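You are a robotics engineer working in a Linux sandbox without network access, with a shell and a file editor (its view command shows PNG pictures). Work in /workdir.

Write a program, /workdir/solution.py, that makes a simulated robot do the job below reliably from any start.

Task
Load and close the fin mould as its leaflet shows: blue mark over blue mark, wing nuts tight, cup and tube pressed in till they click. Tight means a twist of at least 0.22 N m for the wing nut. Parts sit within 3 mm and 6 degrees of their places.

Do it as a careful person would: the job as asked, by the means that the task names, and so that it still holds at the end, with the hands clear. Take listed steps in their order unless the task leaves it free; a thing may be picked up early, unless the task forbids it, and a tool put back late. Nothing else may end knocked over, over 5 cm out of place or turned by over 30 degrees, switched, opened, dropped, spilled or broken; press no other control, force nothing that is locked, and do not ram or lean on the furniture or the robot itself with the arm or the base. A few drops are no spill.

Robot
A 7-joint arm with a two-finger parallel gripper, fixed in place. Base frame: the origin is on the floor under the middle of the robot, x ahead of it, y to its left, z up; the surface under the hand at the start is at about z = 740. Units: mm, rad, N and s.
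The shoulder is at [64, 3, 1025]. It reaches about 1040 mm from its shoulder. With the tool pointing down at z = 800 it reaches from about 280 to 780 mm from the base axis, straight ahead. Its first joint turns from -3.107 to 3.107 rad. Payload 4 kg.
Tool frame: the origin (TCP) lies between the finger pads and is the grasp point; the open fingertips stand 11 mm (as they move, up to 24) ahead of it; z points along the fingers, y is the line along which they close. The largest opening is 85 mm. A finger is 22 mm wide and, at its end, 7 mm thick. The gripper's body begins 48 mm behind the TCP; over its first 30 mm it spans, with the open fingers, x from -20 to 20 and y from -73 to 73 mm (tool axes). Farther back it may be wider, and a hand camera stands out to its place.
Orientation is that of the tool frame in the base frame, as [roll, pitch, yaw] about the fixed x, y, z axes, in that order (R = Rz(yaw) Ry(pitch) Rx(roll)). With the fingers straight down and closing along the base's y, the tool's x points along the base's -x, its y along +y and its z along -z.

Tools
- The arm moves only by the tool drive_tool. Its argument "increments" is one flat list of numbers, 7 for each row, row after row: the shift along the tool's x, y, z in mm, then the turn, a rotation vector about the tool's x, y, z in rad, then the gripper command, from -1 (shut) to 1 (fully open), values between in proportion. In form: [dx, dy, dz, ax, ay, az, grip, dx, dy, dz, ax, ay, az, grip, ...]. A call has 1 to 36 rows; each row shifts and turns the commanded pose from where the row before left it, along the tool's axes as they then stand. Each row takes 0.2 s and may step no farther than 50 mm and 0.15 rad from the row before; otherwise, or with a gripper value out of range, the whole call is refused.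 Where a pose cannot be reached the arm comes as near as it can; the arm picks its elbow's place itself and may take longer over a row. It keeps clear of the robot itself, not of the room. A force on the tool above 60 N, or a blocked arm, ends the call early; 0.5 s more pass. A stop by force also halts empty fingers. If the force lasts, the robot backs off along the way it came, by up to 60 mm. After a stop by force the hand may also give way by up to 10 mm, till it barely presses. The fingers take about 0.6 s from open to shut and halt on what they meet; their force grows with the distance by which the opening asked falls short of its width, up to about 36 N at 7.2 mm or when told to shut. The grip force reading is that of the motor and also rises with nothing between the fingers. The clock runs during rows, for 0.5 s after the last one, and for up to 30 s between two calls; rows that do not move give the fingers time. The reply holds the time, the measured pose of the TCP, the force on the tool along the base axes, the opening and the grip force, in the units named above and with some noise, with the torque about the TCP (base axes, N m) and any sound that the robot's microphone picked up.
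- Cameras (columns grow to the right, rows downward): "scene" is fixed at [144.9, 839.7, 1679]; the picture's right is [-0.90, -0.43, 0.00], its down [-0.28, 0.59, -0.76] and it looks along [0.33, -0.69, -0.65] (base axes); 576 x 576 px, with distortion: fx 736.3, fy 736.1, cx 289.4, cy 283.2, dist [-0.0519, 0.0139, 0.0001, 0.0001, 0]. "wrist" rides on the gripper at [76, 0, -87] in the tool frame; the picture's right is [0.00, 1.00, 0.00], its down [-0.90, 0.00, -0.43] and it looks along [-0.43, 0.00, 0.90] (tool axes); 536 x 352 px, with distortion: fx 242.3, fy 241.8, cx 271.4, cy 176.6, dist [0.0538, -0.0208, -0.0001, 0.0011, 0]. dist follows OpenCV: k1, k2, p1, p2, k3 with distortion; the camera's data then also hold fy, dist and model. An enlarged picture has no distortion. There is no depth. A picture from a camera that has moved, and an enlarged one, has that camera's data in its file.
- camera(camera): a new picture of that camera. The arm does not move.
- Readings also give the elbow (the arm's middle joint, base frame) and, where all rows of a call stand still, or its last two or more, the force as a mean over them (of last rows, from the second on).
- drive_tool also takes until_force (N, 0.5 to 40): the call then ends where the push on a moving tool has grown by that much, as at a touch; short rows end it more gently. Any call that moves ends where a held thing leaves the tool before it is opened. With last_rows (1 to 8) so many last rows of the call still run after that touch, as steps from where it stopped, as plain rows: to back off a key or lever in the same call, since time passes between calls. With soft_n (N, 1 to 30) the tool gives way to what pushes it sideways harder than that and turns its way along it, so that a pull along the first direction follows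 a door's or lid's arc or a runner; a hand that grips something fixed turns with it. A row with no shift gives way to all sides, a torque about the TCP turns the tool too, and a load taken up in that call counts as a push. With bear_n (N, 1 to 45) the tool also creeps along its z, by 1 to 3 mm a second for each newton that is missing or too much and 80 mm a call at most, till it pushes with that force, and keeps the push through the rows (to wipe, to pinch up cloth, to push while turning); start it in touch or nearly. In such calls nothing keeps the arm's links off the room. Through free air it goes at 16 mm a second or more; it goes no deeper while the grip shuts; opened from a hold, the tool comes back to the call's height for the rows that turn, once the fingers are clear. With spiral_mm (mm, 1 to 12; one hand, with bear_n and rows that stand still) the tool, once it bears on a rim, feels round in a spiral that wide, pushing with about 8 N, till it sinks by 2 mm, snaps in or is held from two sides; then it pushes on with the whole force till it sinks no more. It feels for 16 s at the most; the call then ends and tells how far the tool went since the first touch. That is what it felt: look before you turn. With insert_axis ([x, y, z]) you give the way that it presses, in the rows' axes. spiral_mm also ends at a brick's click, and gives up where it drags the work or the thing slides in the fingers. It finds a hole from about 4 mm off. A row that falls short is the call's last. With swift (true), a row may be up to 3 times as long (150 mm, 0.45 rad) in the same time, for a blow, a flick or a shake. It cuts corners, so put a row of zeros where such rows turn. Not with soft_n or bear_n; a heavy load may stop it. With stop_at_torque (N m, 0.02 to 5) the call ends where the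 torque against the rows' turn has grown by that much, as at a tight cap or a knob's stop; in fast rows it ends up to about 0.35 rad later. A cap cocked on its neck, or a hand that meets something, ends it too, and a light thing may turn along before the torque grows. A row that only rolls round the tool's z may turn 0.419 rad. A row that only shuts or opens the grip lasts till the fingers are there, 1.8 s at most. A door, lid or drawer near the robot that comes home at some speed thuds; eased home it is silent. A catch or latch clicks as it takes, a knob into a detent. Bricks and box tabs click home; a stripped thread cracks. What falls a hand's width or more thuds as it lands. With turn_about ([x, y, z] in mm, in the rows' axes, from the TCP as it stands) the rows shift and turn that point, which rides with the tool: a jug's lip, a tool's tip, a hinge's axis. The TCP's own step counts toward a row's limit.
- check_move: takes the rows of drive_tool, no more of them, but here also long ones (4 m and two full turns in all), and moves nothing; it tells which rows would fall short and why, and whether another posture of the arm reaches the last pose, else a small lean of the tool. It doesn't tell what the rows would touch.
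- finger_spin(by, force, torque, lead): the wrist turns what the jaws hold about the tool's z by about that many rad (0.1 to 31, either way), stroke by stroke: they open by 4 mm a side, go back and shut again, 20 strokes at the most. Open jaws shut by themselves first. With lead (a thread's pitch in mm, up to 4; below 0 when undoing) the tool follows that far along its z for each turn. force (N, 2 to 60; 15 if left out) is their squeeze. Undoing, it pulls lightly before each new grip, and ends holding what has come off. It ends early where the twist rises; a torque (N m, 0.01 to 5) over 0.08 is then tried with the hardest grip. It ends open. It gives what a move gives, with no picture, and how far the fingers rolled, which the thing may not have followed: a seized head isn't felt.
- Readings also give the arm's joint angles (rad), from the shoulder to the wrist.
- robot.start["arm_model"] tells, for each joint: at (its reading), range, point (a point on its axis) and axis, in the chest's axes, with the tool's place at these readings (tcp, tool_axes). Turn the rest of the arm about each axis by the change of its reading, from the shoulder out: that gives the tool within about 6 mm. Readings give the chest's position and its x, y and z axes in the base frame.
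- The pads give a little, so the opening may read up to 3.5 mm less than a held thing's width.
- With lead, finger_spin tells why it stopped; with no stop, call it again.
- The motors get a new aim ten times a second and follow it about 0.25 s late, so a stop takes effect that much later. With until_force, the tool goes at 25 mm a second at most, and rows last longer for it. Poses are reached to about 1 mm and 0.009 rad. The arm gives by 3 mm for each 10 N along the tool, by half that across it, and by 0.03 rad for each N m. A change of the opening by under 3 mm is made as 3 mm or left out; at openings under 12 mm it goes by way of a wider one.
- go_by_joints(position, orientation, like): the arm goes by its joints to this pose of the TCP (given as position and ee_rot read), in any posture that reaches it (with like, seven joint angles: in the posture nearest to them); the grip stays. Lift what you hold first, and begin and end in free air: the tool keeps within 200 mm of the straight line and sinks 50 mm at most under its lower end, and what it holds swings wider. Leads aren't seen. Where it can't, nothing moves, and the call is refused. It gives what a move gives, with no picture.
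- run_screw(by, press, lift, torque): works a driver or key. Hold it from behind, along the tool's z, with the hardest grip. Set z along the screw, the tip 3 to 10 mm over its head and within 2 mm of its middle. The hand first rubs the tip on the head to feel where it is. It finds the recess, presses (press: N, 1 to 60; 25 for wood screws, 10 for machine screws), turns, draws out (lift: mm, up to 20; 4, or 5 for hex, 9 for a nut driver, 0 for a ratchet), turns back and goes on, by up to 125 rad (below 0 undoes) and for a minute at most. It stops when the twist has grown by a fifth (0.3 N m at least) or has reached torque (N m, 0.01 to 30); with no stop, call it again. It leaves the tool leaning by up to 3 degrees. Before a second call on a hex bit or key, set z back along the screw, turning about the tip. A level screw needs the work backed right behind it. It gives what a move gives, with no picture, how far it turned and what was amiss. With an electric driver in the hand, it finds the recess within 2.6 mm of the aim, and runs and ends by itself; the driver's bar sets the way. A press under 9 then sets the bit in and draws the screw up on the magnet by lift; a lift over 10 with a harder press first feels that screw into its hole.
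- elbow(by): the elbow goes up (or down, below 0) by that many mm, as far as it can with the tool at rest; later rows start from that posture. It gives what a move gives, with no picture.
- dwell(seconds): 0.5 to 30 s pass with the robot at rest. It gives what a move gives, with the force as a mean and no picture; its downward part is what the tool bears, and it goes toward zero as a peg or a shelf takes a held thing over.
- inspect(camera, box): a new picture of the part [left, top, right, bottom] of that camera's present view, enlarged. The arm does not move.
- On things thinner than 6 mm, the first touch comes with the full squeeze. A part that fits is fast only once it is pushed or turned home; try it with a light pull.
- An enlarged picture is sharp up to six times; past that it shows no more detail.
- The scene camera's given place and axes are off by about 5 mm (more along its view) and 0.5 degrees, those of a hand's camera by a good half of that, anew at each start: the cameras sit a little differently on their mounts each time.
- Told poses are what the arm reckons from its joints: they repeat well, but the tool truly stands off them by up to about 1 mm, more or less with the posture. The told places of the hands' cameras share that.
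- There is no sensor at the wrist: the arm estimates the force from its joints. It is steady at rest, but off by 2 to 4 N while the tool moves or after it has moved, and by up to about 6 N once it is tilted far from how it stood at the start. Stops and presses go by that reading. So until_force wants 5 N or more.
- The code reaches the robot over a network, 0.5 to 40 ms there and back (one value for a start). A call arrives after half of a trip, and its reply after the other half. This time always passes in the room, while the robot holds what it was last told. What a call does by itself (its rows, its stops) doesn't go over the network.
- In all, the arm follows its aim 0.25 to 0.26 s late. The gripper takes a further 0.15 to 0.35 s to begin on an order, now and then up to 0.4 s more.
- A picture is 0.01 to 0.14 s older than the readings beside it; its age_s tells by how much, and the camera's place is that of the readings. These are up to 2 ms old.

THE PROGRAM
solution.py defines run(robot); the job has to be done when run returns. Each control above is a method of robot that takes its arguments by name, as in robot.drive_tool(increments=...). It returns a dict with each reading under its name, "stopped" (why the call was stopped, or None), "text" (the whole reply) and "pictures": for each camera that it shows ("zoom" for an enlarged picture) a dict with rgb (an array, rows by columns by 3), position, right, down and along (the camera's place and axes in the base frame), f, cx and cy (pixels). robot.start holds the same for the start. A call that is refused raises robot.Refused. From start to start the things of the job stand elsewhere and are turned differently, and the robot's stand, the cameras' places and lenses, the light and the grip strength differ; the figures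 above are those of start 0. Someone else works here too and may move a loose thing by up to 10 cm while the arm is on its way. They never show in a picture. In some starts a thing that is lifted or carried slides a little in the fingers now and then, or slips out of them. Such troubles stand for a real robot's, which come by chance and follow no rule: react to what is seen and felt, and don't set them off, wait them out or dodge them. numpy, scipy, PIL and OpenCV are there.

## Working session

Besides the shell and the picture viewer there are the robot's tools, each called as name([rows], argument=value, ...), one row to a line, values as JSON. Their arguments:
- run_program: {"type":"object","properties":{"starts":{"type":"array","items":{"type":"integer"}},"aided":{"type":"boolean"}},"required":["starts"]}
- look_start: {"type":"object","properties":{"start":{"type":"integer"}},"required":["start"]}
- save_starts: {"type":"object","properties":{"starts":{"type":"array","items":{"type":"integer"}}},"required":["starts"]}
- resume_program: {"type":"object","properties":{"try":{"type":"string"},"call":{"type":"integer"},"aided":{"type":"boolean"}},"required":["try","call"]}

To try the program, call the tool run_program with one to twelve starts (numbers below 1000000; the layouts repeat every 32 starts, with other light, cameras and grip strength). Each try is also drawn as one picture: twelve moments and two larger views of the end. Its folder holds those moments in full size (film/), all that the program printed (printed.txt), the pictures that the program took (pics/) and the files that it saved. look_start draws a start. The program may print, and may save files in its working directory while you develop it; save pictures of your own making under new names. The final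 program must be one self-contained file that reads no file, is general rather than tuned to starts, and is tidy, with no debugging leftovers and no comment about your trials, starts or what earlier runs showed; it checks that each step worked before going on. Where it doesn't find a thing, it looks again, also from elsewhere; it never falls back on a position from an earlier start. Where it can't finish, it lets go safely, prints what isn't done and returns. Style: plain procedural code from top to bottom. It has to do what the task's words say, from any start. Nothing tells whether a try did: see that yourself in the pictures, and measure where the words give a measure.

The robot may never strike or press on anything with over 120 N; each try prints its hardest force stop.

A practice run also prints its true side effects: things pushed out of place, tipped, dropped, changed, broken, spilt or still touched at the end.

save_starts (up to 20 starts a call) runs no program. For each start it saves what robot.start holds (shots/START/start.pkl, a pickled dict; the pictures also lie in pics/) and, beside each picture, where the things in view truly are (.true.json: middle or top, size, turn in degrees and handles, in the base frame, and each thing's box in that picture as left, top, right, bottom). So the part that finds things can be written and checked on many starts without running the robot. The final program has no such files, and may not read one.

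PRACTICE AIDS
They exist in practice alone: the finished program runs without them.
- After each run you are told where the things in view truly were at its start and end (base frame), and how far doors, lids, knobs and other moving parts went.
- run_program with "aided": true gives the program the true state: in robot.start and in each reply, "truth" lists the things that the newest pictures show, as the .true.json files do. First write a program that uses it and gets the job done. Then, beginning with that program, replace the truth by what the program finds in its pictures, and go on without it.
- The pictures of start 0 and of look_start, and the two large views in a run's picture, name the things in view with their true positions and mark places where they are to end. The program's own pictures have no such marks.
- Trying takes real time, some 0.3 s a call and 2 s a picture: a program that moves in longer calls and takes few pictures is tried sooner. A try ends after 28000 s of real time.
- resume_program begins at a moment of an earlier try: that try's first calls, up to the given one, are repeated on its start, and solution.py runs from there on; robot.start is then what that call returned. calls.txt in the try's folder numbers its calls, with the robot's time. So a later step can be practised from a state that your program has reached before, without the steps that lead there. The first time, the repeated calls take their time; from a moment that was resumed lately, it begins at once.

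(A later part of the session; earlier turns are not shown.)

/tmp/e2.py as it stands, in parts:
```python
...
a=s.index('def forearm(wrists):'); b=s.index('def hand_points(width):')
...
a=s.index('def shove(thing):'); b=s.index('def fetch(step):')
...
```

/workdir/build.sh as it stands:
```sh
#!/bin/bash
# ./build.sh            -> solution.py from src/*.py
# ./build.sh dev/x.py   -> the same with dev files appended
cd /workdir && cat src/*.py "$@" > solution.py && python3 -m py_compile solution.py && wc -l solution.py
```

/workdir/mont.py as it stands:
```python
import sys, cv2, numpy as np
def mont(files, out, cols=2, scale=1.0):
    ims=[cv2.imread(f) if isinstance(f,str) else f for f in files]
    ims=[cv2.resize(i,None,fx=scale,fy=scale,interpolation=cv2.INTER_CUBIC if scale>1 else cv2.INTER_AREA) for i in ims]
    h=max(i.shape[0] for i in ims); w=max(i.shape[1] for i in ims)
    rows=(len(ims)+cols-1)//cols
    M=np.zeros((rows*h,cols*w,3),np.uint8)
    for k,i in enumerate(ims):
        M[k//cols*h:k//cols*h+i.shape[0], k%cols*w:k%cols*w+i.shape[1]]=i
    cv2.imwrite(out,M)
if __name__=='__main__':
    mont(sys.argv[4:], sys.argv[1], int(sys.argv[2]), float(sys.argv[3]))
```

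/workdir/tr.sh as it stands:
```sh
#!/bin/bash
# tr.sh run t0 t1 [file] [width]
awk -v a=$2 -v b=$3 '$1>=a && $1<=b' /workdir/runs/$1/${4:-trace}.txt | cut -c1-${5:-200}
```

```bash
cd /workdir && ./tr.sh 037_start30 300 760 trace 210 | grep -v "fit_mould\|lower("
```

```text
 300.2   measure_load() -> None [-1.53 -0.16 48.34] z[-0.  0. -1.] x[ 1.  0. -0.] w18.0 q0.84 n175 #39
 301.6 take(top[554.4,322.0,740.0 h98 t0.0],way(c0.24 w18 o32 pick[554.1,323.9,788.5 h98 t0.0] place[517.6,24.6,822.5 h-95 t0.0]),..) -> None [554.0,323.9,817.4 h98 t0.2] F[0.5, 0.8, -4.8] Tz0.13 w18.0 q[-0.3  
 314.7   measure_load() -> None [-1.86  0.02 48.37] z[-0.  0. -1.] x[ 1. -0. -0.] w18.0 q0.82 n175 #41
 316.6 aim(top,0,0) -> None 
 319.1 sink(top) -> True left 0.1
 324.7 find_in_seat(top) -> [518.3,26.4,774.4 h-95 t0.0] dz 0.4 proud 0.5 q0.82 n429 #43
 324.7 >> The top is in place.
 324.7 plan_move(nut[380.5,-42.9,740.0 h74 t0.0],..,True,0) -> way(c3.47 w15 o29 pick[379.9,-45.0,769.6 h74 t7.5] place[578.0,251.1,769.6 h-30 t7.5]) VIA
 333.0   recheck(nut[380.5,-42.9,740.0 h74 t0.0],..,6) -> None q0.67 n150 #44
 340.7   measure_load() -> None [ 6.01  0.05 29.06] z[-0.13 -0.01 -0.99] x[ 0.99 -0.01 -0.13] w15.2 q0.65 n110 #45
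 341.9 take(nut[380.5,-42.9,740.0 h74 t0.0],way(c3.47 w15 o29 pick[379.9,-45.0,769.6 h74 t7.5] place[578.0,251.1,769.6 h-30 t7.5]),..) -> None [379.9,-45.3,792.2 h73 t7.4] F[-0.7, 0.7, -0.4] Tz0.14 w15.2 q[-0.1
 348.7   measure_load() -> None [ 6.45  0.07 32.78] z[-0.13 -0.01 -0.99] x[ 0.99 -0.01 -0.13] w15.2 q0.64 n110 #46
 353.6 put_down([580.0,250.0,740.0 h-30 t0.0]) -> None 
 356.7 recheck(nut[580.5,249.9,740.0 h-30 t0.0],..,6,3) -> None q0.70 n153 #47
 356.7 plan_move(nut[581.1,249.6,740.9 h-30 t0.0],..,True,-1) -> way(c0.43 w15 o29 pick[581.1,249.6,770.0 h-30 t0.0] place[517.7,121.3,821.1 h130 t0.0]) 
 358.7   recheck(nut[581.1,249.6,740.9 h-30 t0.0],..,1.50) -> None q0.57 n150 #48
 366.4   measure_load() -> None [ 0.64 -0.09 29.31] z[ 0.  0. -1.] x[ 1. -0.  0.] w15.2 q0.55 n111 #49
 367.6 take(nut[581.1,249.6,740.9 h-30 t0.0],way(c0.43 w15 o29 pick[581.1,249.6,770.0 h-30 t0.0] place[517.7,121.3,821.1 h130 t0.0]),..) -> None [580.6,250.1,793.5 h-30 t0.2] F[-1.3, -0.6, -1.4] Tz0.09 w15.2 q[
 371.0 !! stopped in row 15: the held thing left the tool; the commanded pose is now the measured one [543.5,173.0,822.6 h67 t0.6] F[-0.1, 1.1, 2.4] Tz-0.04 w0.0 q[-0.2  0.9  0.7]
 371.7 >> At the nut: the nut slipped out of the fingers
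 379.0 unwind() -> None 
 432.1   recheck(nut[597.8,177.7,752.1 h91 t67.1],..,6,3) -> None q0.54 n119 #51
 432.1 survey() -> None cup[509.7,-189.8,755.6 h-177 t89.5] tube[626.6,-258.3,750.0 h-3 t0.0] block[626.2,-238.2,740.0 h-89 t0.0] nut[719.2,29.0,740.0 h-144 t0.0] nut[598.1,177.0,752.3 h91 t66.1] leaflet [796.7
 435.2 find_in_seat(nut) -> None q0.09 n152 #53
 439.7 recheck(nut[598.1,177.0,752.3 h91 t66.1],..,6,3) -> None q0.49 n120 #54
 439.7 plan_move(nut[598.2,176.8,751.4 h90 t67.1],..,True,0) -> way(c7.27 w42 o56 pick[618.0,175.9,766.6 h-0 t8.2] place[535.0,261.6,765.1 h90 t2.0]) VIA
 446.9   recheck(nut[598.2,176.8,751.4 h90 t67.1],..,1.50) -> None q0.66 n151 #55
 458.4 >> At the nut: the fingers did not close on the nut
 468.7 unwind() -> None 
 521.3   recheck(nut[593.3,184.3,752.4 h122 t64.9],..,6,3) -> None q0.53 n121 #57
 521.3 survey() -> None cup[509.9,-189.9,755.4 h172 t88.7] tube[626.3,-258.3,750.0 h-4 t0.0] block[626.2,-238.4,740.0 h-89 t0.0] nut[719.2,28.5,740.0 h-143 t0.0] nut[593.3,183.8,751.7 h122 t65.2] leaflet [798.2
 524.3 find_in_seat(nut) -> None q0.03 n153 #59
 524.3 plan_move(nut[719.2,28.5,740.0 h-143 t0.0],..,True,4) -> way(c2.25 w15 o29 pick[719.2,28.5,769.1 h37 t0.0] place[580.0,310.0,769.1 h105 t0.0]) VIA
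 530.2   recheck(nut[719.2,28.5,740.0 h-143 t0.0],..,6) -> None q0.67 n153 #60
 540.8   measure_load() -> None [-0.83  0.15 28.99] z[ 0.   -0.01 -1.  ] x[-1. -0. -0.] w15.2 q0.63 n107 #61
 542.0 take(nut[719.2,28.5,740.0 h-143 t0.0],way(c2.25 w15 o29 pick[719.2,28.5,769.1 h37 t0.0] place[580.0,310.0,769.1 h105 t0.0]),..) -> None [718.0,29.0,792.4 h36 t0.3] F[-0.7, -1.7, 0.2] Tz0.21 w15.2 q[0.2 1
 547.8   measure_load() -> None [-0.85  0.19 28.99] z[ 0.   -0.01 -1.  ] x[-1. -0. -0.] w15.2 q0.56 n106 #62
 555.4 put_down([580.0,310.0,740.0 h-75 t0.0]) -> None 
 558.4 recheck(nut[580.4,310.8,740.0 h-75 t0.0],..,6,3) -> None q0.64 n154 #63
 558.4 plan_move(nut[580.4,311.1,740.4 h-74 t0.0],..,True,-1) -> way(c0.41 w15 o29 pick[580.4,311.1,769.5 h106 t0.0] place[518.4,121.3,821.1 h130 t0.0]) 
 560.4   recheck(nut[580.4,311.1,740.4 h-74 t0.0],..,1.50) -> None q0.59 n151 #64
 566.4   measure_load() -> None [ 0.18  0.11 29.11] z[ 0.  0. -1.] x[-1.  0. -0.] w15.2 q0.56 n106 #65
 567.6 take(nut[580.4,311.1,740.4 h-74 t0.0],way(c0.41 w15 o29 pick[580.4,311.1,769.5 h106 t0.0] place[518.4,121.3,821.1 h130 t0.0]),..) -> None [580.5,310.9,792.5 h105 t0.1] F[-1.3, -0.9, 0.5] Tz-0.07 w15.2 q[
 571.8   measure_load() -> None [ 0.01  0.04 29.86] z[ 0.  0. -1.] x[-1.  0. -0.] w15.2 q0.60 n109 #66
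 575.7 aim(nut,0,0) -> None 
 592.4 start_thread(nut) -> True [517.6,122.4,828.1 h-117 t0.5] F[0.6, -3.3, -2.2] Tz0.22 w15.2 q[ 1.   1.  -1.6]
 597.3   !! out of reach, approached as far as the arm can: row 1 [518.0,122.8,860.2 h-117 t0.3] F[0.3, -1.5, -0.6] Tz0.17 w23.2 q[ 0.2  0.9 -2.2]
 600.7 find_in_seat(nut) -> [517.0,121.6,799.0 h64 t0.5] dz 7.0 proud 7.1 q0.75 n148 #69
 646.0   !! stopped in row 6: the torque grew by the amount asked; the commanded pose is now the measured one [517.2,121.7,827.1 h60 t0.2] F[-2.0, 0.4, 0.0] Tz0.06 w15.2 q[-0.3  0.8  0.6]
 653.8   twist_felt() -> 0.19 [517.2,121.6,827.1 h45 t0.2] F[-1.9, 1.0, -0.6] Tz0.19 w15.2 q[-0.2  0.8  0.4]
 748.5   !! stopped in row 10: the torque grew by the amount asked; the commanded pose is now the measured one [517.5,122.4,822.9 h83 t0.2] F[-0.7, 0.6, 0.6] Tz-0.1 w16.1 q[-1.2  1.2  0.3]
 753.0   twist_felt() -> 0.61 [517.3,122.0,822.9 h76 t0.1] F[-1.0, -2.0, 0.7] Tz0.61 w16.1 q[-1.2  1.2  0.2]
 758.1   !! out of reach, approached as far as the arm can: row 1 [517.4,122.4,852.8 h75 t0.3] F[-0.7, -1.5, 0.2] Tz0.1 w56.7 q[-0.3  0.9  0.8]
 758.1 tighten(nut,[517.0,121.6,799.0 h64 t0.5]) -> True [517.4,122.4,852.8 h75 t0.3] F[-0.7, -1.5, 0.2] Tz0.1 w56.7 q[-0.3  0.9  0.8]
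```

```bash
cd /workdir && ./tr.sh 037_start30 446 459 detail 170; ./tr.sh 037_start30 760 900 trace 210 | grep -v "fit_mould\|lower(" | head -30; python3 -c "
import glob
from mont import mont
fs=sorted(glob.glob('runs/037_start30/o05[1457]_*.jpg'))
import cv2,numpy as np
ims=[cv2.imread(f) for f in fs]; cv2.imwrite('v/a.png',np.vstack([np.hstack(ims[:2]),np.hstack(ims[2:4])]))"
```

```text
 446.9 take/travel [618.9,173.1,802.5 h-0 t8.1] F[-1.3, 1.6, -0.5] Tz-0.15 w56.1 q[0.4 0.8 0.1] g0.1 
 448.0 take/settle/glide [617.8,174.3,800.9 h1 t5.4] F[-0.6, 1.0, -0.4] Tz-0.02 w56.1 q[0.4 0.9 0.1] g0.1 
 448.9 take/settle/glide [618.9,173.9,802.7 h0 t5.4] F[-0.6, 0.9, 0.0] Tz-0.11 w56.1 q[0.4 0.9 0. ] g0.0 
 449.8 take/settle/glide [617.9,174.5,802.0 h0 t5.6] F[-0.9, -0.4, -0.3] Tz-0.04 w56.1 q[0.4 0.9 0.1] g0.1 
 451.9 take/glide [619.4,176.0,766.7 h0 t5.6] F[-0.9, 1.1, 1.8] Tz0.08 w56.1 q[0.4 0.8 0.1] g0.0 
 452.8 take/settle/glide [618.0,176.2,766.8 h0 t5.6] F[-0.8, 1.0, 1.6] Tz0.04 w56.1 q[0.4 0.8 0.1] g0.1 
 453.8 take/settle/glide [618.0,176.1,766.8 h0 t5.6] F[-0.9, 1.0, 1.6] Tz0.05 w56.1 q[0.4 0.8 0.1] g0.0 
 454.7 take/settle/glide [618.7,177.0,765.8 h0 t5.2] F[-1.1, 0.8, 0.9] Tz0.22 w56.1 q[0.4 0.8 0.1] g0.0 
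 455.6 take/settle/glide [618.5,176.3,767.0 h-0 t5.6] F[-1.4, 0.2, -0.4] Tz0.35 w56.1 q[0.4 0.8 0.1] g0.2 
 457.1 take/jaws [618.7,176.3,767.0 h-0 t5.9] F[-2.1, -0.2, 0.3] Tz0.22 w9.9 q[0.4 0.8 0.1] g40.9 
 458.4 take/jaws [618.8,176.4,767.1 h-0 t5.9] F[-2.0, -0.3, 0.3] Tz0.22 w56.1 q[0.4 0.8 0.1] g0.1 
 761.1 find_in_seat(nut) -> [517.0,121.2,792.1 h-76 t0.7] dz 0.1 proud 0.2 q0.66 n158 #71
 761.1 >> The nut is in place.
 764.9 recheck(nut[593.3,183.8,751.7 h122 t65.2],..,6,3) -> None q0.54 n136 #72
 764.9 plan_move(nut[593.5,183.8,752.0 h122 t66.3],..,True,0) -> way(c6.70 w42 o56 pick[606.0,190.3,767.9 h33 t24.0] place[616.5,223.7,763.3 h120 t55.6]) VIA
 770.5   recheck(nut[593.5,183.8,752.0 h122 t66.3],..,1.50) -> None q0.62 n150 #73
 779.6   measure_load() -> None [-7.61 -0.07 20.65] z[ 1.    0.01 -0.  ] x[ 0.01 -1.   -0.01] w41.9 q0.64 n141 #74
 780.8 take(nut[593.5,183.8,752.0 h122 t66.3],way(c6.70 w42 o56 pick[606.0,190.3,767.9 h33 t24.0] place[616.5,223.7,763.3 h120 t55.6]),..) -> None [604.9,192.1,788.6 h33 t23.8] F[0.2, -1.3, -0.2] Tz0.14 w41.9 q
 786.0   measure_load() -> None [-7.65  0.01 20.6 ] z[ 1.    0.01 -0.  ] x[ 0.01 -1.   -0.01] w41.9 q0.60 n141 #75
 793.5 put_down([610.0,235.0,746.5 h-150 t34.4]) -> None 
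 798.1 recheck(nut[609.6,234.5,740.0 h-150 t0.0],..,6,3) -> None q0.68 n151 #76
 798.1 plan_move(nut[611.4,232.9,740.5 h-151 t0.0],..,True,-1) -> way(c0.50 w15 o29 pick[611.4,232.9,769.6 h29 t0.0] place[501.7,-65.8,821.1 h100 t0.0]) 
 801.5   recheck(nut[611.4,232.9,740.5 h-151 t0.0],..,1.50) -> None q0.63 n151 #77
 806.4   measure_load() -> None [ 0.14  0.1  28.74] z[-0.  0. -1.] x[-1.   -0.01  0.  ] w15.2 q0.62 n107 #78
 807.5 take(nut[611.4,232.9,740.5 h-151 t0.0],way(c0.50 w15 o29 pick[611.4,232.9,769.6 h29 t0.0] place[501.7,-65.8,821.1 h100 t0.0]),..) -> None [611.7,232.8,792.5 h29 t0.1] F[-0.8, -0.2, -0.5] Tz-0.13 w15.2 q[
 813.5   measure_load() -> None [ 0.15  0.13 28.74] z[-0.  0. -1.] x[-1.   -0.01  0.  ] w15.2 q0.59 n107 #79
 817.5 aim(nut,0,0) -> None 
 832.1 start_thread(nut) -> True [501.8,-65.8,827.6 h-131 t0.4] F[-4.3, -0.4, -3.2] Tz0.21 w15.2 q[ 0.8  0.9 -1.6]
 836.6   !! out of reach, approached as far as the arm can: row 1 [503.0,-66.3,859.5 h-131 t0.3] F[-1.0, -0.3, 0.4] Tz0.18 w23.2 q[ 0.4  0.9 -1.9]
 840.0 find_in_seat(nut) -> [501.5,-65.5,798.9 h49 t0.6] dz 6.9 proud 7.0 q0.77 n149 #82
```

View /workdir/v/a.png

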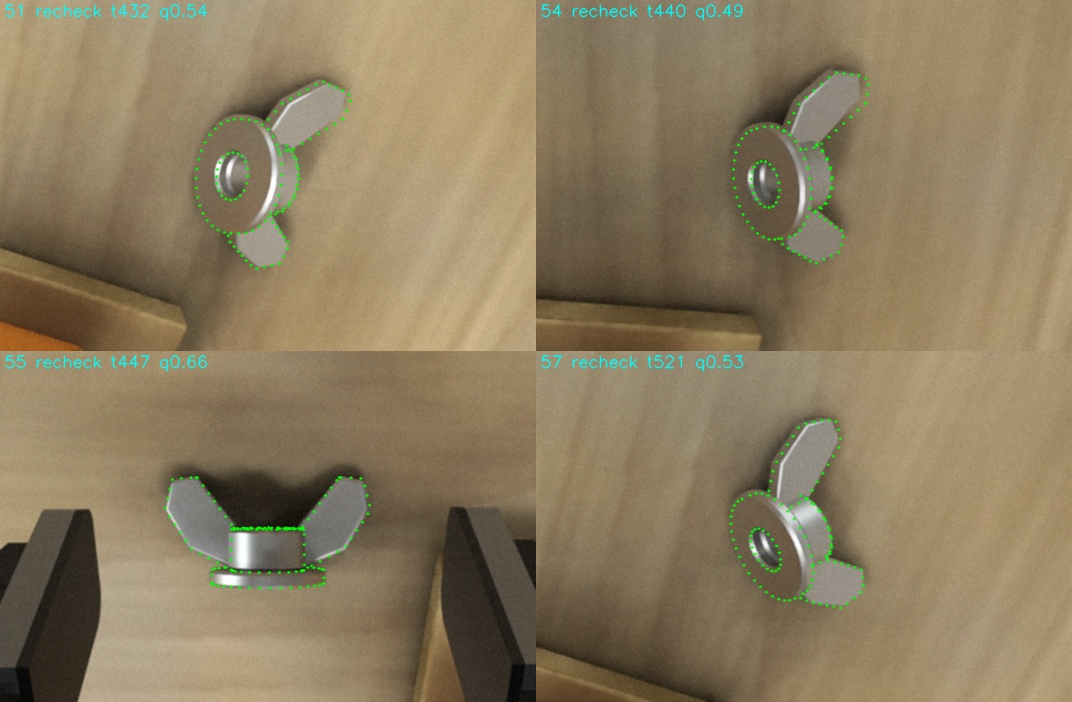

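```bash
cd /workdir; cat dev/drops.py dev/modeB.py dev/modeC.py; tail -n 12 runs/034_start67/solution.py | cut -c1-160
```

```text
# ================================================================ DEV DROPS (fault injection: lets the part fall on its first carry)
import random
DROP_KINDS = dict(dowel=1, bush=1, core=1, top=1, nut=1, cup=1, tube=1)
_dropped = set(); _rng = [None]
_drive = drive
def drive(rows, **guards):
    k = len(world.done)
    if arm.held and not guards and len(rows) > 8 and k not in _dropped and traceback.extract_stack()[-2].name == 'travel':
        _dropped.add(k)
        _rng[0] = _rng[0] or random.Random(int(arm.robot.start['pictures']['wrist']['rgb'].sum()))
        if _rng[0].random() < DROP_KINDS[arm.held.kind]:
            n = _rng[0].randint(1, min(20, len(rows) - 3)); kind = arm.held.kind
            wide = float(np.clip((arm.width + 6) / 42.5 - 1, -1, 1))
            inc = [float(v) for i, row in enumerate(rows[:n + 3]) for v in (*row, arm.grip if i < n else wide)]
            arm.held = None; arm.grip = wide
            note(arm.robot.drive_tool(increments=inc))
            r = arm.robot.dwell(seconds=2); note(r)
            r = arm.robot.camera(camera='scene')
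            _say('DROP', kind, n, len(rows), _short(arm.tool), [(t['centre'], t['tilt']) for t in r.get('truth', []) if t['name'] == NAMES[kind]])
            raise Trouble(f'the {kind} was dropped')
    return _drive(rows, **guards)
SKIP_KINDS = ()
STOP_AFTER = 10
_do_step = do_step
def do_step(step):
    if step.kind in SKIP_KINDS or step.setbacks >= 4 or len(world.done) >= STOP_AFTER:
        if step.setbacks >= 4: print('GIVING UP ON', step.kind)
        if step.setbacks >= 4 and step.kind == 'top': step.setbacks = 99; raise Trouble('stop')
        world.done.append(step); return
    _do_step(step)
_collect = collect
def collect(kind, views):
    if LOOKS[kind].count > sum(thing.kind == kind for thing in world.loose + world.done): _collect(kind, views)
_wrap('borne_out')
STOP_AFTER = 4
SKIP_KINDS = ('dowel', 'bush')
STOP_AFTER = 10
_do_step = do_step
def do_step(step):
    if step.kind in SKIP_KINDS or step.setbacks >= 4 or len(world.done) >= STOP_AFTER:
        if step.setbacks >= 4: print('GIVING UP ON', step.kind)
        if step.setbacks >= 4 and step.kind == 'top': step.setbacks = 99; raise Trouble('stop')
        world.done.append(step); return
    _do_step(step)
_collect = collect
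def collect(kind, views):
    if LOOKS[kind].count > sum(thing.kind == kind for thing in world.loose + world.done): _collect(kind, views)
_wrap('borne_out')
```

```bash
cd /workdir && ./build.sh dev/trace.py dev/collect.py dev/drops.py
```

```text
1833 solution.py
```

run_program(starts=[52,55,57,59,60,63], aided=true)

```text
start 52: the program ran to its end; ended at 2660 s after 1978 calls; force stops 0; side effects: none; picture: runs/038_start52/film.png
truly, at the start (base frame, mm): fin mould middle [525.0, 114.0, 770.0], turned -94.0 degrees; steel dowel middle [764.0, 74.0, 758.0], turned -85.0 degrees; steel dowel middle [387.0, 110.0, 758.0], turned 154.0 degrees; brass bush middle [715.0, 72.0, 749.0], turned 113.0 degrees; brass bush middle [539.0, -257.0, 749.0], turned -10.0 degrees; green fin core middle [478.0, -139.0, 749.0], turned 97.0 degrees; mould top middle [439.0, 382.0, 764.0], turned -82.0 degrees; wing nut middle [362.0, -120.0, 751.0], turned 150.0 degrees; wing nut middle [354.0, 8.0, 751.0], turned -67.0 degrees; red pouring cup middle [738.0, -223.0, 755.0], turned 12.0 degrees; white vent tube middle [637.0, -150.0, 775.0], turned -74.0 degrees; zinc anode middle [465.0, -330.0, 748.0], turned -10.0 degrees; black cleat middle [585.0, -330.0, 748.0], turned 5.0 degrees; brown mailer left inner wall middle [480.0, -446.0, 741.0], turned to 0.0 degrees (shut 90.0, open 0.0); brown mailer left wall top middle [480.0, -480.0, 741.0], turned to 0.0 degrees (shut 90.0, open 0.0); brown mailer left outer wall middle [480.0, -515.0, 741.0], turned to -0.0 degrees (shut 90.0, open 0.0)
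truly, at the end (base frame, mm): fin mould middle [518.0, 108.0, 770.0], turned -92.0 degrees; green fin core middle [490.0, -244.0, 749.0], turned -164.0 degrees; mould top middle [518.0, 109.0, 798.0], turned -92.0 degrees; wing nut middle [513.0, 203.0, 803.0], turned -77.0 degrees; wing nut middle [507.0, 283.0, 747.0], turned -84.0 degrees; red pouring cup middle [511.0, 159.0, 804.0], turned 110.0 degrees; white vent tube middle [529.0, 56.0, 809.0], turned -53.0 degrees; drilled block middle [632.0, -132.0, 749.0], turned -74.0 degrees; zinc anode middle [465.0, -330.0, 748.0], turned -10.0 degrees
truly, parts that move: brown mailer left inner wall turns from 90 (shut) to 0 (open) degrees: 0 at the start, 0 to 0 on the way, 0 at the end; brown mailer left wall top turns from 90 (shut) to 0 (open) degrees: 0 at the start, 0 to 0 on the way, 0 at the end; brown mailer left outer wall turns from 90 (shut) to 0 (open) degrees: -0 at the start, -0 to -0 on the way, -0 at the end; brown mailer left back ear turns from 90 (shut) to 0 (open) degrees: 0 at the start, 0 to 0 on the way, 0 at the end; brown mailer left front ear turns from 90 (shut) to 0 (open) degrees: -0 at the start, -0 to -0 on the way, -0 at the end; brown mailer left lid wing turns from 90 (shut) to 0 (open) degrees: 0 at the start, 0 to 0 on the way, 0 at the end
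86 At the dowel: the dowel was dropped
162 At the dowel: the dowel cannot be gripped where it is
281 At the dowel: the dowel cannot be gripped where it is
332 At the dowel: the dowel cannot be gripped where it is
386 At the dowel: the dowel cannot be gripped where it is
436 At the dowel: the dowel cannot be gripped where it is
473 GIVING UP ON dowel
499 At the bush: the bush was dropped
566 At the bush: the bush was dropped
671 At the core: the core was dropped
899 At the core: the core does not go in
1205 At the core: the core does not go in
1453 At the core: the core does not go in
1494 GIVING UP ON core
1516 At the top: the top was dropped
1630 At the nut: the nut was dropped
1726 At the nut: the nut cannot be gripped where it is
2040 At the nut: the nut cannot be gripped where it is
2106 At the nut: the nut cannot be gripped where it is
2164 At the nut: the nut cannot be gripped where it is
2266 At the nut: the nut was dropped
2329 GIVING UP ON nut
2363 At the cup: the cup was dropped
2487 At the tube: the tube was dropped
2660 The mould is loaded and closed.

start 55: the program ran to its end; ended at 1996 s after 1463 calls; force stops 1, the hardest at 60 N; side effects: none; picture: runs/038_start55/film.png
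truly, at the start (base frame, mm): fin mould middle [506.0, 59.0, 770.0], turned 2.0 degrees; steel dowel middle [727.0, -202.0, 758.0], turned 178.0 degrees; steel dowel middle [653.0, -346.0, 758.0], turned -163.0 degrees; brass bush middle [776.0, -180.0, 749.0], turned 90.0 degrees; brass bush middle [578.0, -58.0, 749.0], turned 169.0 degrees; green fin core middle [411.0, -120.0, 749.0], turned -69.0 degrees; mould top middle [561.0, 301.0, 764.0], turned 131.0 degrees; wing nut middle [432.0, -310.0, 751.0], turned -63.0 degrees; wing nut middle [384.0, -244.0, 751.0], turned -176.0 degrees; red pouring cup middle [516.0, -175.0, 755.0], turned 109.0 degrees; white vent tube middle [602.0, -205.0, 775.0], turned -52.0 degrees
truly, at the end (base frame, mm): fin mould middle [505.0, 59.0, 770.0], turned 1.0 degrees; steel dowel middle [414.0, 92.0, 776.0], turned 143.0 degrees; steel dowel middle [594.0, 97.0, 776.0], turned -177.0 degrees; mould top middle [506.0, 58.0, 798.0], turned 2.0 degrees; wing nut middle [411.0, 48.0, 803.0], turned 89.0 degrees; wing nut middle [599.0, 53.0, 803.0], turned 68.0 degrees; red pouring cup middle [456.0, 49.0, 804.0], turned -4.0 degrees; white vent tube middle [557.0, 73.0, 809.0], turned 133.0 degrees; fin mould leaflet middle [844.0, 94.0, 873.0], turned -88.0 degrees; drilled block middle [591.0, -190.0, 749.0], turned -52.0 degrees
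truly, parts that move: brown mailer left inner wall turns from 90 (shut) to 0 (open) degrees: 0 at the start, 0 to 0 on the way, 0 at the end; brown mailer left wall top turns from 90 (shut) to 0 (open) degrees: 0 at the start, 0 to 0 on the way, 0 at the end; brown mailer left outer wall turns from 90 (shut) to 0 (open) degrees: -0 at the start, -0 to -0 on the way, -0 at the end; brown mailer left lid wing turns from 90 (shut) to 0 (open) degrees: 0 at the start, 0 to 0 on the way, 0 at the end; brown mailer left front ear turns from 90 (shut) to 0 (open) degrees: -0 at the start, -0 to -0 on the way, -0 at the end; brown mailer left back ear turns from 90 (shut) to 0 (open) degrees: 0 at the start, 0 to 0 on the way, 0 at the end
66 At the dowel: the dowel was dropped
259 At the dowel: the dowel was dropped
410 At the bush: the bush was dropped
524 At the bush: the bush was dropped
702 At the core: the core was dropped
797 At the top: the top was dropped
898 At the nut: the nut was dropped
970 At the nut: the nut is not where it was
1274 At the nut: no nut is to be seen
1369 At the nut: the nut was dropped
1708 At the cup: the cup was dropped
1854 At the tube: the tube was dropped
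1996 The mould is loaded and closed.

start 57: the program ran to its end; ended at 2138 s after 1569 calls; force stops 0; side effects: none; picture: runs/038_start57/film.png
truly, at the start (base frame, mm): fin mould middle [654.0, 130.0, 770.0], turned -15.0 degrees; steel dowel middle [630.0, -117.0, 758.0], turned 83.0 degrees; steel dowel middle [622.0, -70.0, 758.0], turned 59.0 degrees; brass bush middle [831.0, -36.0, 749.0], turned 35.0 degrees; brass bush middle [701.0, -99.0, 749.0], turned -153.0 degrees; green fin core middle [489.0, -220.0, 749.0], turned -81.0 degrees; mould top middle [573.0, 355.0, 764.0], turned 18.0 degrees; wing nut middle [554.0, -79.0, 751.0], turned -140.0 degrees; wing nut middle [880.0, -80.0, 751.0], turned 150.0 degrees; red pouring cup middle [714.0, -156.0, 755.0], turned -180.0 degrees; white vent tube middle [755.0, -148.0, 775.0], turned -90.0 degrees
truly, at the end (base frame, mm): fin mould middle [639.0, 123.0, 770.0], turned -18.0 degrees; mould top middle [536.0, -260.0, 764.0], turned 0.0 degrees; wing nut middle [501.0, -72.0, 751.0], turned -140.0 degrees; wing nut middle [880.0, -80.0, 751.0], turned 150.0 degrees; red pouring cup middle [714.0, -156.0, 755.0], turned -180.0 degrees; white vent tube middle [755.0, -148.0, 775.0], turned -90.0 degrees; brown mailer left front ear middle [496.0, -526.0, 741.0], turned to -0.0 degrees (shut 90.0, open 0.0); brown mailer left inner wall middle [580.0, -446.0, 741.0], turned to 0.0 degrees (shut 90.0, open 0.0); brown mailer left wall top middle [580.0, -480.0, 741.0], turned to 0.0 degrees (shut 90.0, open 0.0); brown mailer left outer wall middle [580.0, -515.0, 741.0], turned to -0.0 degrees (shut 90.0, open 0.0); zinc anode middle [565.0, -333.0, 748.0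], turned -7.0 degrees; brown mailer front wall middle [495.0, -640.0, 741.0], turned to 0.0 degrees (shut 90.0, open 0.0); brown mailer left back ear middle [664.0, -526.0, 741.0], turned to 0.0 degrees (shut 90.0, open 0.0); brown mailer middle [580.0, -640.0, 741.0], turned -90.0 degrees; black cleat middle [685.0, -330.0, 748.0], turned 5.0 degrees; brown mailer back wall middle [666.0, -640.0, 741.0], turned to -0.0 degrees (shut 90.0, open 0.0)
truly, parts that move: brown mailer left inner wall turns from 90 (shut) to 0 (open) degrees: 0 at the start, 0 to 0 on the way, 0 at the end; brown mailer left front ear turns from 90 (shut) to 0 (open) degrees: -0 at the start, -0 to -0 on the way, -0 at the end; brown mailer left outer wall turns from 90 (shut) to 0 (open) degrees: -0 at the start, -0 to -0 on the way, -0 at the end; brown mailer front wall turns from 90 (shut) to 0 (open) degrees: 0 at the start, 0 to 0 on the way, 0 at the end; brown mailer left wall top turns from 90 (shut) to 0 (open) degrees: 0 at the start, 0 to 0 on the way, 0 at the end; brown mailer left back ear turns from 90 (shut) to 0 (open) degrees: 0 at the start, 0 to 0 on the way, 0 at the end; brown mailer back wall turns from 90 (shut) to 0 (open) degrees: -0 at the start, -0 to -0 on the way, -0 at the end
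72 At the dowel: the dowel was dropped
177 At the dowel: no dowel is to be seen
265 At the dowel: the dowel cannot be gripped where it is
362 At the dowel: the dowel was dropped
544 At the bush: the bush was dropped
636 At the bush: the bush was dropped
683 At the bush: the bush cannot be gripped where it is
730 At the bush: the bush cannot be gripped where it is
782 At the bush: the bush cannot be gripped where it is
821 GIVING UP ON bush
845 At the core: the core was dropped
1026 At the core: the core slipped in the fingers
1044 While putting back: the core is not seen in the fingers
1149 At the core: the core does not go home
1196 At the core: the core cannot be gripped where it is
1222 GIVING UP ON core
1244 At the top: the top was dropped
1512 At the top: the top does not go in
1826 At the top: the top does not go in
2093 At the top: the top does not go in
2136 GIVING UP ON top
2136 At the top: stop
2138 Not done: top, nut, nut, cup, tube

start 59: the program ran to its end; ended at 2369 s after 1827 calls; force stops 0; side effects: none; picture: runs/038_start59/film.png
truly, at the start (base frame, mm): fin mould middle [623.0, 92.0, 770.0], turned -174.0 degrees; steel dowel middle [386.0, 43.0, 758.0], turned 141.0 degrees; steel dowel middle [468.0, -88.0, 758.0], turned 7.0 degrees; brass bush middle [363.0, -206.0, 749.0], turned -125.0 degrees; brass bush middle [420.0, -34.0, 749.0], turned 61.0 degrees; green fin core middle [509.0, -292.0, 749.0], turned 12.0 degrees; mould top middle [485.0, 286.0, 764.0], turned -180.0 degrees; wing nut middle [440.0, 154.0, 751.0], turned -67.0 degrees; wing nut middle [738.0, -88.0, 751.0], turned -102.0 degrees; red pouring cup middle [408.0, -80.0, 755.0], turned 62.0 degrees; white vent tube middle [665.0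, -126.0, 775.0], turned -90.0 degrees; zinc anode middle [465.0, -380.0, 748.0], turned -10.0 degrees; drilled block middle [665.0, -108.0, 749.0], turned -90.0 degrees; black cleat middle [585.0, -380.0, 748.0], turned 5.0 degrees; brown mailer left inner wall middle [480.0, -496.0, 741.0], turned to 0.0 degrees (shut 90.0, open 0.0)
truly, at the end (base frame, mm): fin mould middle [623.0, 92.0, 770.0], turned -175.0 degrees; steel dowel middle [537.0, 48.0, 776.0], turned 174.0 degrees; steel dowel middle [715.0, 65.0, 776.0], turned 52.0 degrees; brass bush middle [583.0, -18.0, 749.0], turned -135.0 degrees; mould top middle [623.0, 93.0, 798.0], turned -175.0 degrees; wing nut middle [528.0, 91.0, 803.0], turned 99.0 degrees; wing nut middle [716.0, 109.0, 803.0], turned -81.0 degrees; red pouring cup middle [672.0, 105.0, 804.0], turned -168.0 degrees; white vent tube middle [572.0, 75.0, 809.0], turned -100.0 degrees; drilled block middle [665.0, -108.0, 749.0], turned -90.0 degrees; fin mould leaflet middle [895.0, 38.0, 873.0], turned -88.0 degrees
truly, parts that move: brown mailer left inner wall turns from 90 (shut) to 0 (open) degrees: 0 at the start, 0 to 0 on the way, 0 at the end; brown mailer left wall top turns from 90 (shut) to 0 (open) degrees: 0 at the start, 0 to 0 on the way, 0 at the end; brown mailer left outer wall turns from 90 (shut) to 0 (open) degrees: -0 at the start, -0 to -0 on the way, -0 at the end
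72 At the dowel: the dowel was dropped
237 At the dowel: the dowel was dropped
350 At the bush: the bush was dropped
520 At the bush: the bush does not come to lie handily
678 At the bush: the bush does not come to lie handily
829 At the bush: the bush does not come to lie handily
852 GIVING UP ON bush
876 At the bush: the bush was dropped
1043 At the bush: the bush does not come to lie handily
1239 At the core: the core was dropped
1337 At the top: the top was dropped
1447 At the nut: the nut was dropped
1700 At the nut: the nut was dropped
2059 At the cup: the cup was dropped
2251 At the tube: the tube was dropped
2369 The mould is loaded and closed.

start 60: the program ran to its end; ended at 1930 s after 1523 calls; force stops 0; side effects: none; picture: runs/038_start60/film.png
truly, at the start (base frame, mm): fin mould middle [591.0, 123.0, 770.0], turned -101.0 degrees; steel dowel middle [779.0, -101.0, 758.0], turned 31.0 degrees; steel dowel middle [720.0, 166.0, 758.0], turned -178.0 degrees; brass bush middle [635.0, -206.0, 749.0], turned 27.0 degrees; brass bush middle [867.0, -174.0, 749.0], turned 119.0 degrees; green fin core middle [459.0, -174.0, 749.0], turned -42.0 degrees; mould top middle [597.0, 391.0, 764.0], turned -139.0 degrees; wing nut middle [567.0, -115.0, 751.0], turned -164.0 degrees; wing nut middle [555.0, -54.0, 751.0], turned -18.0 degrees; red pouring cup middle [652.0, -79.0, 759.0], turned -8.0 degrees; white vent tube middle [699.0, -145.0, 775.0], turned -86.0 degrees
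truly, at the end (base frame, mm): fin mould middle [590.0, 124.0, 770.0], turned -101.0 degrees; steel dowel middle [609.0, 29.0, 776.0], turned -129.0 degrees; green fin core middle [589.0, 123.0, 774.0], turned -101.0 degrees; mould top middle [590.0, 124.0, 798.0], turned -101.0 degrees; wing nut middle [600.0, 217.0, 803.0], turned -72.0 degrees; wing nut middle [565.0, 33.0, 803.0], turned -83.0 degrees; red pouring cup middle [591.0, 174.0, 804.0], turned 90.0 degrees; white vent tube middle [593.0, 70.0, 809.0], turned 10.0 degrees; drilled block middle [698.0, -127.0, 749.0], turned -86.0 degrees; fin mould leaflet middle [966.0, 164.0, 873.0], turned -88.0 degrees
truly, parts that move: brown mailer left inner wall turns from 90 (shut) to 0 (open) degrees: 0 at the start, 0 to 0 on the way, 0 at the end; brown mailer left wall top turns from 90 (shut) to 0 (open) degrees: 0 at the start, 0 to 0 on the way, 0 at the end; brown mailer left outer wall turns from 90 (shut) to 0 (open) degrees: -0 at the start, -0 to -0 on the way, -0 at the end; brown mailer left front ear turns from 90 (shut) to 0 (open) degrees: -0 at the start, -0 to -0 on the way, -0 at the end; brown mailer left back ear turns from 90 (shut) to 0 (open) degrees: 0 at the start, 0 to 0 on the way, 0 at the end; brown mailer front wall turns from 90 (shut) to 0 (open) degrees: 0 at the start, 0 to 0 on the way, 0 at the end
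68 At the dowel: the dowel was dropped
158 At the dowel: no dowel is to be seen
244 At the dowel: the dowel was dropped
446 At the bush: the bush was dropped
525 At the bush: no bush is to be seen
584 At the bush: the bush was dropped
731 At the bush: the bush does not come to lie handily
918 At the core: the core was dropped
1010 At the top: the top was dropped
1101 At the nut: the nut was dropped
1422 At the nut: the nut was dropped
1700 At the cup: the cup was dropped
1810 At the tube: the tube was dropped
1930 The mould is loaded and closed.

start 63: the program ran to its end; ended at 1800 s after 1384 calls; force stops 0; side effects: none; picture: runs/038_start63/film.png
truly, at the start (base frame, mm): fin mould middle [603.0, 157.0, 770.0], turned 180.0 degrees; steel dowel middle [436.0, -12.0, 758.0], turned -161.0 degrees; steel dowel middle [473.0, 27.0, 758.0], turned 163.0 degrees; brass bush middle [746.0, -294.0, 749.0], turned 169.0 degrees; brass bush middle [454.0, 60.0, 749.0], turned -115.0 degrees; green fin core middle [559.0, -17.0, 749.0], turned 91.0 degrees; mould top middle [525.0, 342.0, 764.0], turned -22.0 degrees; wing nut middle [647.0, -11.0, 751.0], turned 165.0 degrees; wing nut middle [479.0, -168.0, 751.0], turned -53.0 degrees; red pouring cup middle [738.0, -10.0, 755.0], turned -135.0 degrees; white vent tube middle [675.0, -186.0, 775.0], turned -73.0 degrees; drilled block middle [670.0, -169.0, 749.0], turned -73.0 degrees; zinc anode middle [515.0, -380.0, 748.0], turned -10.0 degrees; black cleat middle [635.0, -380.0, 748.0], turned 5.0 degrees; fin mould leaflet middle [911.0, 0.0, 873.0], turned -88.0 degrees
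truly, at the end (base frame, mm): fin mould middle [603.0, 157.0, 770.0], turned 180.0 degrees; steel dowel middle [513.0, 122.0, 776.0], turned -79.0 degrees; steel dowel middle [693.0, 121.0, 776.0], turned 167.0 degrees; mould top middle [604.0, 158.0, 798.0], turned 180.0 degrees; wing nut middle [697.0, 165.0, 803.0], turned -69.0 degrees; wing nut middle [509.0, 166.0, 803.0], turned 94.0 degrees; red pouring cup middle [654.0, 166.0, 804.0], turned 130.0 degrees; white vent tube middle [552.0, 145.0, 809.0], turned -66.0 degrees; drilled block middle [670.0, -169.0, 749.0], turned -73.0 degrees; fin mould leaflet middle [911.0, 0.0, 873.0], turned -88.0 degrees
truly, parts that move: brown mailer left inner wall turns from 90 (shut) to 0 (open) degrees: 0 at the start, 0 to 0 on the way, 0 at the end; brown mailer left wall top turns from 90 (shut) to 0 (open) degrees: 0 at the start, 0 to 0 on the way, 0 at the end; brown mailer left outer wall turns from 90 (shut) to 0 (open) degrees: -0 at the start, -0 to -0 on the way, -0 at the end; brown mailer left front ear turns from 90 (shut) to 0 (open) degrees: -0 at the start, -0 to -0 on the way, -0 at the end; brown mailer left lid wing turns from 90 (shut) to 0 (open) degrees: 0 at the start, 0 to 0 on the way, 0 at the end; brown mailer left back ear turns from 90 (shut) to 0 (open) degrees: 0 at the start, 0 to 0 on the way, 0 at the end
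76 At the dowel: the dowel was dropped
195 At the dowel: the dowel was dropped
313 At the bush: the bush was dropped
382 At the bush: no bush is to be seen
461 At the bush: the bush was dropped
618 At the bush: the bush does not come to lie handily
736 At the core: the core was dropped
835 At the top: the top was dropped
933 At the nut: the nut was dropped
1208 At the nut: the nut was dropped
1502 At the cup: the cup was dropped
1633 At the tube: the tube was dropped
1800 The mould is loaded and closed.
```

```bash
cd /workdir && ./tr.sh 038_start63 455 680 trace 230 | grep -v "fit_mould\|lower(\|unwind"; echo; ./tr.sh 038_start59 345 525 trace 230 | grep -v "fit_mould\|lower(\|unwind"
```

```text
 461.2   DROP bush 15 26 [463.0,-179.1,796.1 h43 t8.9] [([650.0, 144.0, 774.0], 0), ([450.0, -137.0, 747.0], 90)]
 461.2 >> At the bush: the bush was dropped
 492.6     recheck(bush[443.6,-144.2,747.1 h-150 t89.0],..,6,3) -> None q0.70 n87 #47
 492.6   borne_out(bush[443.6,-144.2,747.1 h-150 t89.0]) -> True 
 492.6 survey() -> None top[525.5,341.0,740.0 h-22 t0.0] core[560.5,-66.2,740.0 h91 t0.0] cup[752.7,-24.3,755.0 h51 t89.4] tube[674.9,-187.5,750.0 h-11 t0.0] block[668.7,-168.1,740.0 h-72 t0.0] nut[479.1,-168.9,740.0 h-53 t0.0] nu
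 497.4 find_in_seat(bush) -> None q-0.02 n86 #49
 502.2 recheck(bush[443.7,-144.3,746.9 h-112 t89.5],..,6,3) -> None q0.73 n87 #50
 502.2 plan_move(bush[443.5,-144.2,747.3 h-123 t89.5],..,False,4) -> way(c5.49 w14 o28 pick[440.3,-147.1,768.9 h43 t0.5] place[543.5,-256.3,768.6 h60 t0.0]) VIA
 512.1   recheck(bush[455.9,-132.6,747.1 h43 t89.5],..,1.50) -> None q0.70 n87 #51
 519.7   measure_load() -> None [21.47  0.21 21.97] z[-1. -0. -0.] x[ 0. -0. -1.] w13.5 q0.69 n76 #52
 520.9 take(bush[443.5,-144.2,747.3 h-123 t89.5],way(c5.49 w14 o28 pick[440.3,-147.1,768.9 h43 t0.5] place[543.5,-256.3,768.6 h60 t0.0]),..) -> None [440.3,-147.0,785.1 h43 t0.6] F[1.0, -0.8, 0.9] Tz0.0 w13.5 q[0.2 0.6 1.3]
 524.6   measure_load() -> None [21.44  0.17 21.98] z[-1. -0. -0.] x[ 0. -0. -1.] w13.5 q0.69 n76 #53
 531.3 put_down([554.2,-237.6,747.0 h177 t90.0]) -> None 
 534.2 recheck(bush[554.9,-237.5,747.3 h156 t90.0],..,6,3) -> None q0.73 n87 #54
 534.2 plan_move(bush[554.8,-237.7,747.2 h-31 t90.0],..,False,-1) -> way(c3.24 w14 o28 pick[553.1,-240.8,767.8 h60 t0.0] place[552.5,-240.7,767.6 h60 t0.0]) VIA
 545.4   recheck(bush[546.3,-252.5,747.2 h60 t90.0],..,1.50) -> None q0.73 n87 #55
 553.0   measure_load() -> None [-13.13   0.17  20.28] z[ 1. -0.  0.] x[-0. -0.  1.] w13.9 q0.67 n58 #56
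 554.2 take(bush[554.8,-237.7,747.2 h-31 t90.0],way(c3.24 w14 o28 pick[553.1,-240.8,767.8 h60 t0.0] place[552.5,-240.7,767.6 h60 t0.0]),..) -> None [553.1,-240.5,783.8 h60 t0.7] F[0.3, 0.4, 2.6] Tz0.12 w13.9 q[0.1 0.9 1.6]
 555.9   measure_load() -> None [-13.2    0.2   20.26] z[1.   0.   0.01] x[-0.01 -0.    1.  ] w13.9 q0.72 n60 #57
 563.6 put_down([545.8,-252.4,747.0 h164 t90.0]) -> None 
 566.5 recheck(bush[545.4,-252.4,747.0 h-53 t89.9],..,6,3) -> None q0.73 n87 #58
 566.5 plan_move(bush[545.6,-252.0,746.7 h160 t89.9],..,False,-2) -> way(c3.24 w14 o28 pick[552.3,-240.2,767.3 h60 t0.1] place[552.5,-240.7,767.6 h60 t0.0]) VIA
 577.3   recheck(bush[545.6,-252.0,746.7 h-120 t89.9],..,1.50) -> None q0.75 n87 #59
 582.3   measure_load() -> None [-13.54   0.12  20.86] z[ 1.  0. -0.] x[ 0. -0.  1.] w13.9 q0.69 n58 #60
 583.4 take(bush[545.6,-252.0,746.7 h160 t89.9],way(c3.24 w14 o28 pick[552.3,-240.2,767.3 h60 t0.1] place[552.5,-240.7,767.6 h60 t0.0]),..) -> None [552.3,-239.9,784.3 h60 t1.0] F[0.2, 0.7, 2.5] Tz-0.05 w13.9 q[0.1 0.9 1.6]
 585.2   measure_load() -> None [-13.63   0.17  20.85] z[ 1.  0. -0.] x[ 0. -0.  1.] w13.9 q0.71 n58 #61
 590.4 put_down([545.8,-252.4,747.0 h164 t90.0]) -> None 
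 593.3 recheck(bush[546.4,-252.0,747.1 h129 t90.0],..,6,3) -> None q0.74 n87 #62
 593.3 plan_move(bush[546.5,-251.6,746.8 h172 t89.5],..,False,-3) -> way(c3.24 w14 o28 pick[553.1,-239.6,767.3 h61 t0.5] place[552.5,-240.7,767.6 h60 t0.0]) VIA
 604.0   recheck(bush[546.5,-251.6,746.8 h-119 t89.5],..,1.50) -> None q0.73 n87 #63
 608.0   measure_load() -> None [-13.63   0.11  20.23] z[1. 0. 0.] x[-0.  0.  1.] w13.9 q0.69 n58 #64
 609.1 take(bush[546.5,-251.6,746.8 h172 t89.5],way(c3.24 w14 o28 pick[553.1,-239.6,767.3 h61 t0.5] place[552.5,-240.7,767.6 h60 t0.0]),..) -> None [553.5,-239.7,784.9 h61 t1.5] F[0.1, -0.4, 2.8] Tz-0.06 w13.9 q[0.1 0.9 1.6]
 611.1   measure_load() -> None [-13.7    0.15  20.21] z[1. 0. 0.] x[-0.  0.  1.] w13.9 q0.72 n58 #65
 617.6 put_down([545.8,-252.4,747.0 h-16 t90.0]) -> None 
 617.6 >> At the bush: the bush does not come to lie handily
 640.0 survey() -> None top[525.4,340.8,740.0 h-22 t0.0] core[559.9,-66.5,740.0 h91 t0.0] cup[752.4,-24.8,754.9 h52 t89.4] tube[674.6,-187.7,750.0 h-11 t0.0] block[668.2,-168.4,740.0 h-73 t0.0] nut[478.9,-168.8,740.0 h-54 t0.0] nu
 646.3 find_in_seat(bush) -> None q-0.01 n85 #68
 651.6 recheck(bush[546.4,-252.7,747.2 h151 t90.0],..,6,3) -> None q0.69 n87 #69
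 651.6 plan_move(bush[545.9,-252.6,746.8 h58 t86.4],..,False,0) -> way(c3.83 w14 o28 pick[556.8,-234.8,767.5 h58 t33.9] place[542.5,-267.5,769.4 h45 t32.4]) VIA
 659.2   recheck(bush[545.9,-252.6,746.8 h58 t86.4],..,1.50) -> None q0.80 n85 #70
 668.4   measure_load() -> None [-5.87  0.14 28.83] z[ 0.8  -0.   -0.61] x[0.61 0.   0.8 ] w13.9 q0.74 n56 #71
 669.5 take(bush[545.9,-252.6,746.8 h58 t86.4],way(c3.83 w14 o28 pick[556.8,-234.8,767.5 h58 t33.9] place[542.5,-267.5,769.4 h45 t32.4]),..) -> None [555.9,-233.6,779.9 h59 t37.8] F[-0.6, 1.3, 3.1] Tz0.17 w13.9 q[0.4 1.1 1. ]
 674.7   measure_load() -> None [-6.07  0.22 28.7 ] z[ 0.8  -0.   -0.61] x[0.61 0.   0.8 ] w13.9 q0.80 n56 #72
 679.6 put_down([550.0,-260.0,742.0 h45 t20.1]) -> None 

 350.1 DROP bush 11 25 [558.6,35.2,833.5 h92 t12.4] [([363.0, -206.0, 749.0], 0), ([547.0, -15.0, 747.0], 90)]
 350.1 >> At the bush: the bush was dropped
 384.1     recheck(bush[547.2,-6.6,746.4 h-87 t89.1],..,6,3) -> None q0.72 n87 #34
 384.1   borne_out(bush[547.2,-6.6,746.4 h-87 t89.1]) -> True 
 384.1 survey() -> None top[485.3,286.6,740.0 h180 t0.0] core[462.7,-302.4,740.0 h12 t0.0] cup[389.8,-71.2,752.4 h-127 t89.3] tube[665.4,-126.6,750.0 h-1 t0.0] block[665.0,-106.3,740.0 h-89 t0.0] nut[440.1,154.1,740.0 h112 t0.0] n
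 388.1 find_in_seat(bush) -> None q0.05 n85 #36
 391.9 recheck(bush[548.1,-6.5,747.5 h-152 t89.4],..,6,3) -> None q0.75 n87 #37
 391.9 plan_move(bush[547.5,-6.6,747.4 h151 t89.2],..,False,0) -> way(c3.48 w14 o28 pick[547.8,-20.3,767.8 h91 t0.8] place[545.7,-82.5,767.6 h30 t0.0]) VIA
 403.1   recheck(bush[547.5,-6.6,747.4 h-89 t89.2],..,1.50) -> None q0.78 n87 #38
 411.8   measure_load() -> None [13.6   0.19 20.54] z[-1.   -0.01  0.  ] x[-0.  0. -1.] w14.0 q0.73 n68 #39
 413.0 take(bush[547.5,-6.6,747.4 h151 t89.2],way(c3.48 w14 o28 pick[547.8,-20.3,767.8 h91 t0.8] place[545.7,-82.5,767.6 h30 t0.0]),..) -> None [547.4,-21.3,784.5 h90 t3.4] F[-0.2, -1.0, -1.7] Tz-0.07 w14.0 q[-0.1  0.7  1.6]
 416.2   measure_load() -> None [13.54  0.18 20.53] z[-1.   -0.01  0.  ] x[-0.  0. -1.] w14.0 q0.66 n69 #40
 421.8 put_down([557.4,-75.8,747.0 h147 t90.0]) -> None 
 425.1 recheck(bush[557.7,-76.2,747.6 h47 t90.0],..,6,3) -> None q0.75 n87 #41
 425.1 plan_move(bush[557.2,-75.8,746.9 h147 t89.9],..,False,-1) -> way(c3.27 w14 o28 pick[554.1,-77.6,767.5 h30 t0.1] place[554.3,-152.5,767.6 h30 t0.0]) VIA
 435.2   recheck(bush[542.5,-84.3,746.9 h30 t89.9],..,1.50) -> None q0.74 n87 #42
 443.8   measure_load() -> None [-13.74   0.06  20.09] z[ 1. -0.  0.] x[-0.    0.01  1.  ] w14.0 q0.73 n59 #43
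 445.1 take(bush[557.2,-75.8,746.9 h147 t89.9],way(c3.27 w14 o28 pick[554.1,-77.6,767.5 h30 t0.1] place[554.3,-152.5,767.6 h30 t0.0]),..) -> None [554.3,-77.9,784.2 h30 t1.0] F[0.5, -1.1, -2.0] Tz-0.1 w14.0 q[0.2 0.8 0.8]
 447.9   measure_load() -> None [-13.77   0.08  20.07] z[ 1. -0.  0.] x[-0.    0.01  1.  ] w14.0 q0.73 n60 #44
 454.3 put_down([542.6,-159.2,747.0 h-46 t90.0]) -> None 
 457.3 recheck(bush[542.6,-159.5,746.4 h-85 t89.8],..,6,3) -> None q0.71 n87 #45
 457.3 plan_move(bush[542.8,-159.5,746.1 h-8 t88.7],..,False,-2) -> way(c3.26 w14 o28 pick[554.1,-153.0,767.1 h30 t1.3] place[552.5,-150.7,767.6 h60 t0.0]) VIA
 468.5   recheck(bush[542.8,-159.5,746.1 h30 t88.7],..,1.50) -> None q0.72 n87 #46
 476.4   measure_load() -> None [-13.71   0.15  20.77] z[ 1. -0. -0.] x[ 0. -0.  1.] w14.0 q0.73 n61 #47
 477.7 take(bush[542.8,-159.5,746.1 h-8 t88.7],way(c3.26 w14 o28 pick[554.1,-153.0,767.1 h30 t1.3] place[552.5,-150.7,767.6 h60 t0.0]),..) -> None [554.1,-153.4,784.0 h29 t1.0] F[-0.6, -0.1, -0.4] Tz-0.15 w14.0 q[0.2 0.8 1. ]
 480.3   measure_load() -> None [-13.81   0.12  20.75] z[1. 0. 0.] x[-0. -0.  1.] w14.0 q0.70 n61 #48
 489.0 put_down([545.8,-162.4,747.0 h-16 t90.0]) -> None 
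 492.0 recheck(bush[545.5,-162.7,746.3 h138 t89.9],..,6,3) -> None q0.74 n87 #49
 492.0 plan_move(bush[546.0,-162.3,747.1 h145 t89.9],..,False,-3) -> way(c3.24 w14 o28 pick[547.7,-159.3,767.8 h60 t0.1] place[547.5,-159.3,767.6 h60 t0.0]) VIA
 504.0   recheck(bush[554.5,-147.6,747.2 h-120 t89.9],..,1.50) -> None q0.72 n87 #50
 510.8   measure_load() -> None [13.64  0.17 20.63] z[-1.  0.  0.] x[-0.  0. -1.] w14.0 q0.67 n69 #51
 512.0 take(bush[546.0,-162.3,747.1 h145 t89.9],way(c3.24 w14 o28 pick[547.7,-159.3,767.8 h60 t0.1] place[547.5,-159.3,767.6 h60 t0.0]),..) -> None [546.8,-158.7,784.9 h60 t1.6] F[-0.1, -0.9, -1.2] Tz-0.11 w14.0 q[0.1 0.7 1.4]
 514.0   measure_load() -> None [13.64  0.14 20.64] z[-1. -0.  0.] x[-0.  0. -1.] w14.0 q0.69 n69 #52
 519.5 put_down([554.2,-147.6,747.0 h177 t90.0]) -> None 
 519.5 >> At the bush: the bush does not come to lie handily
```

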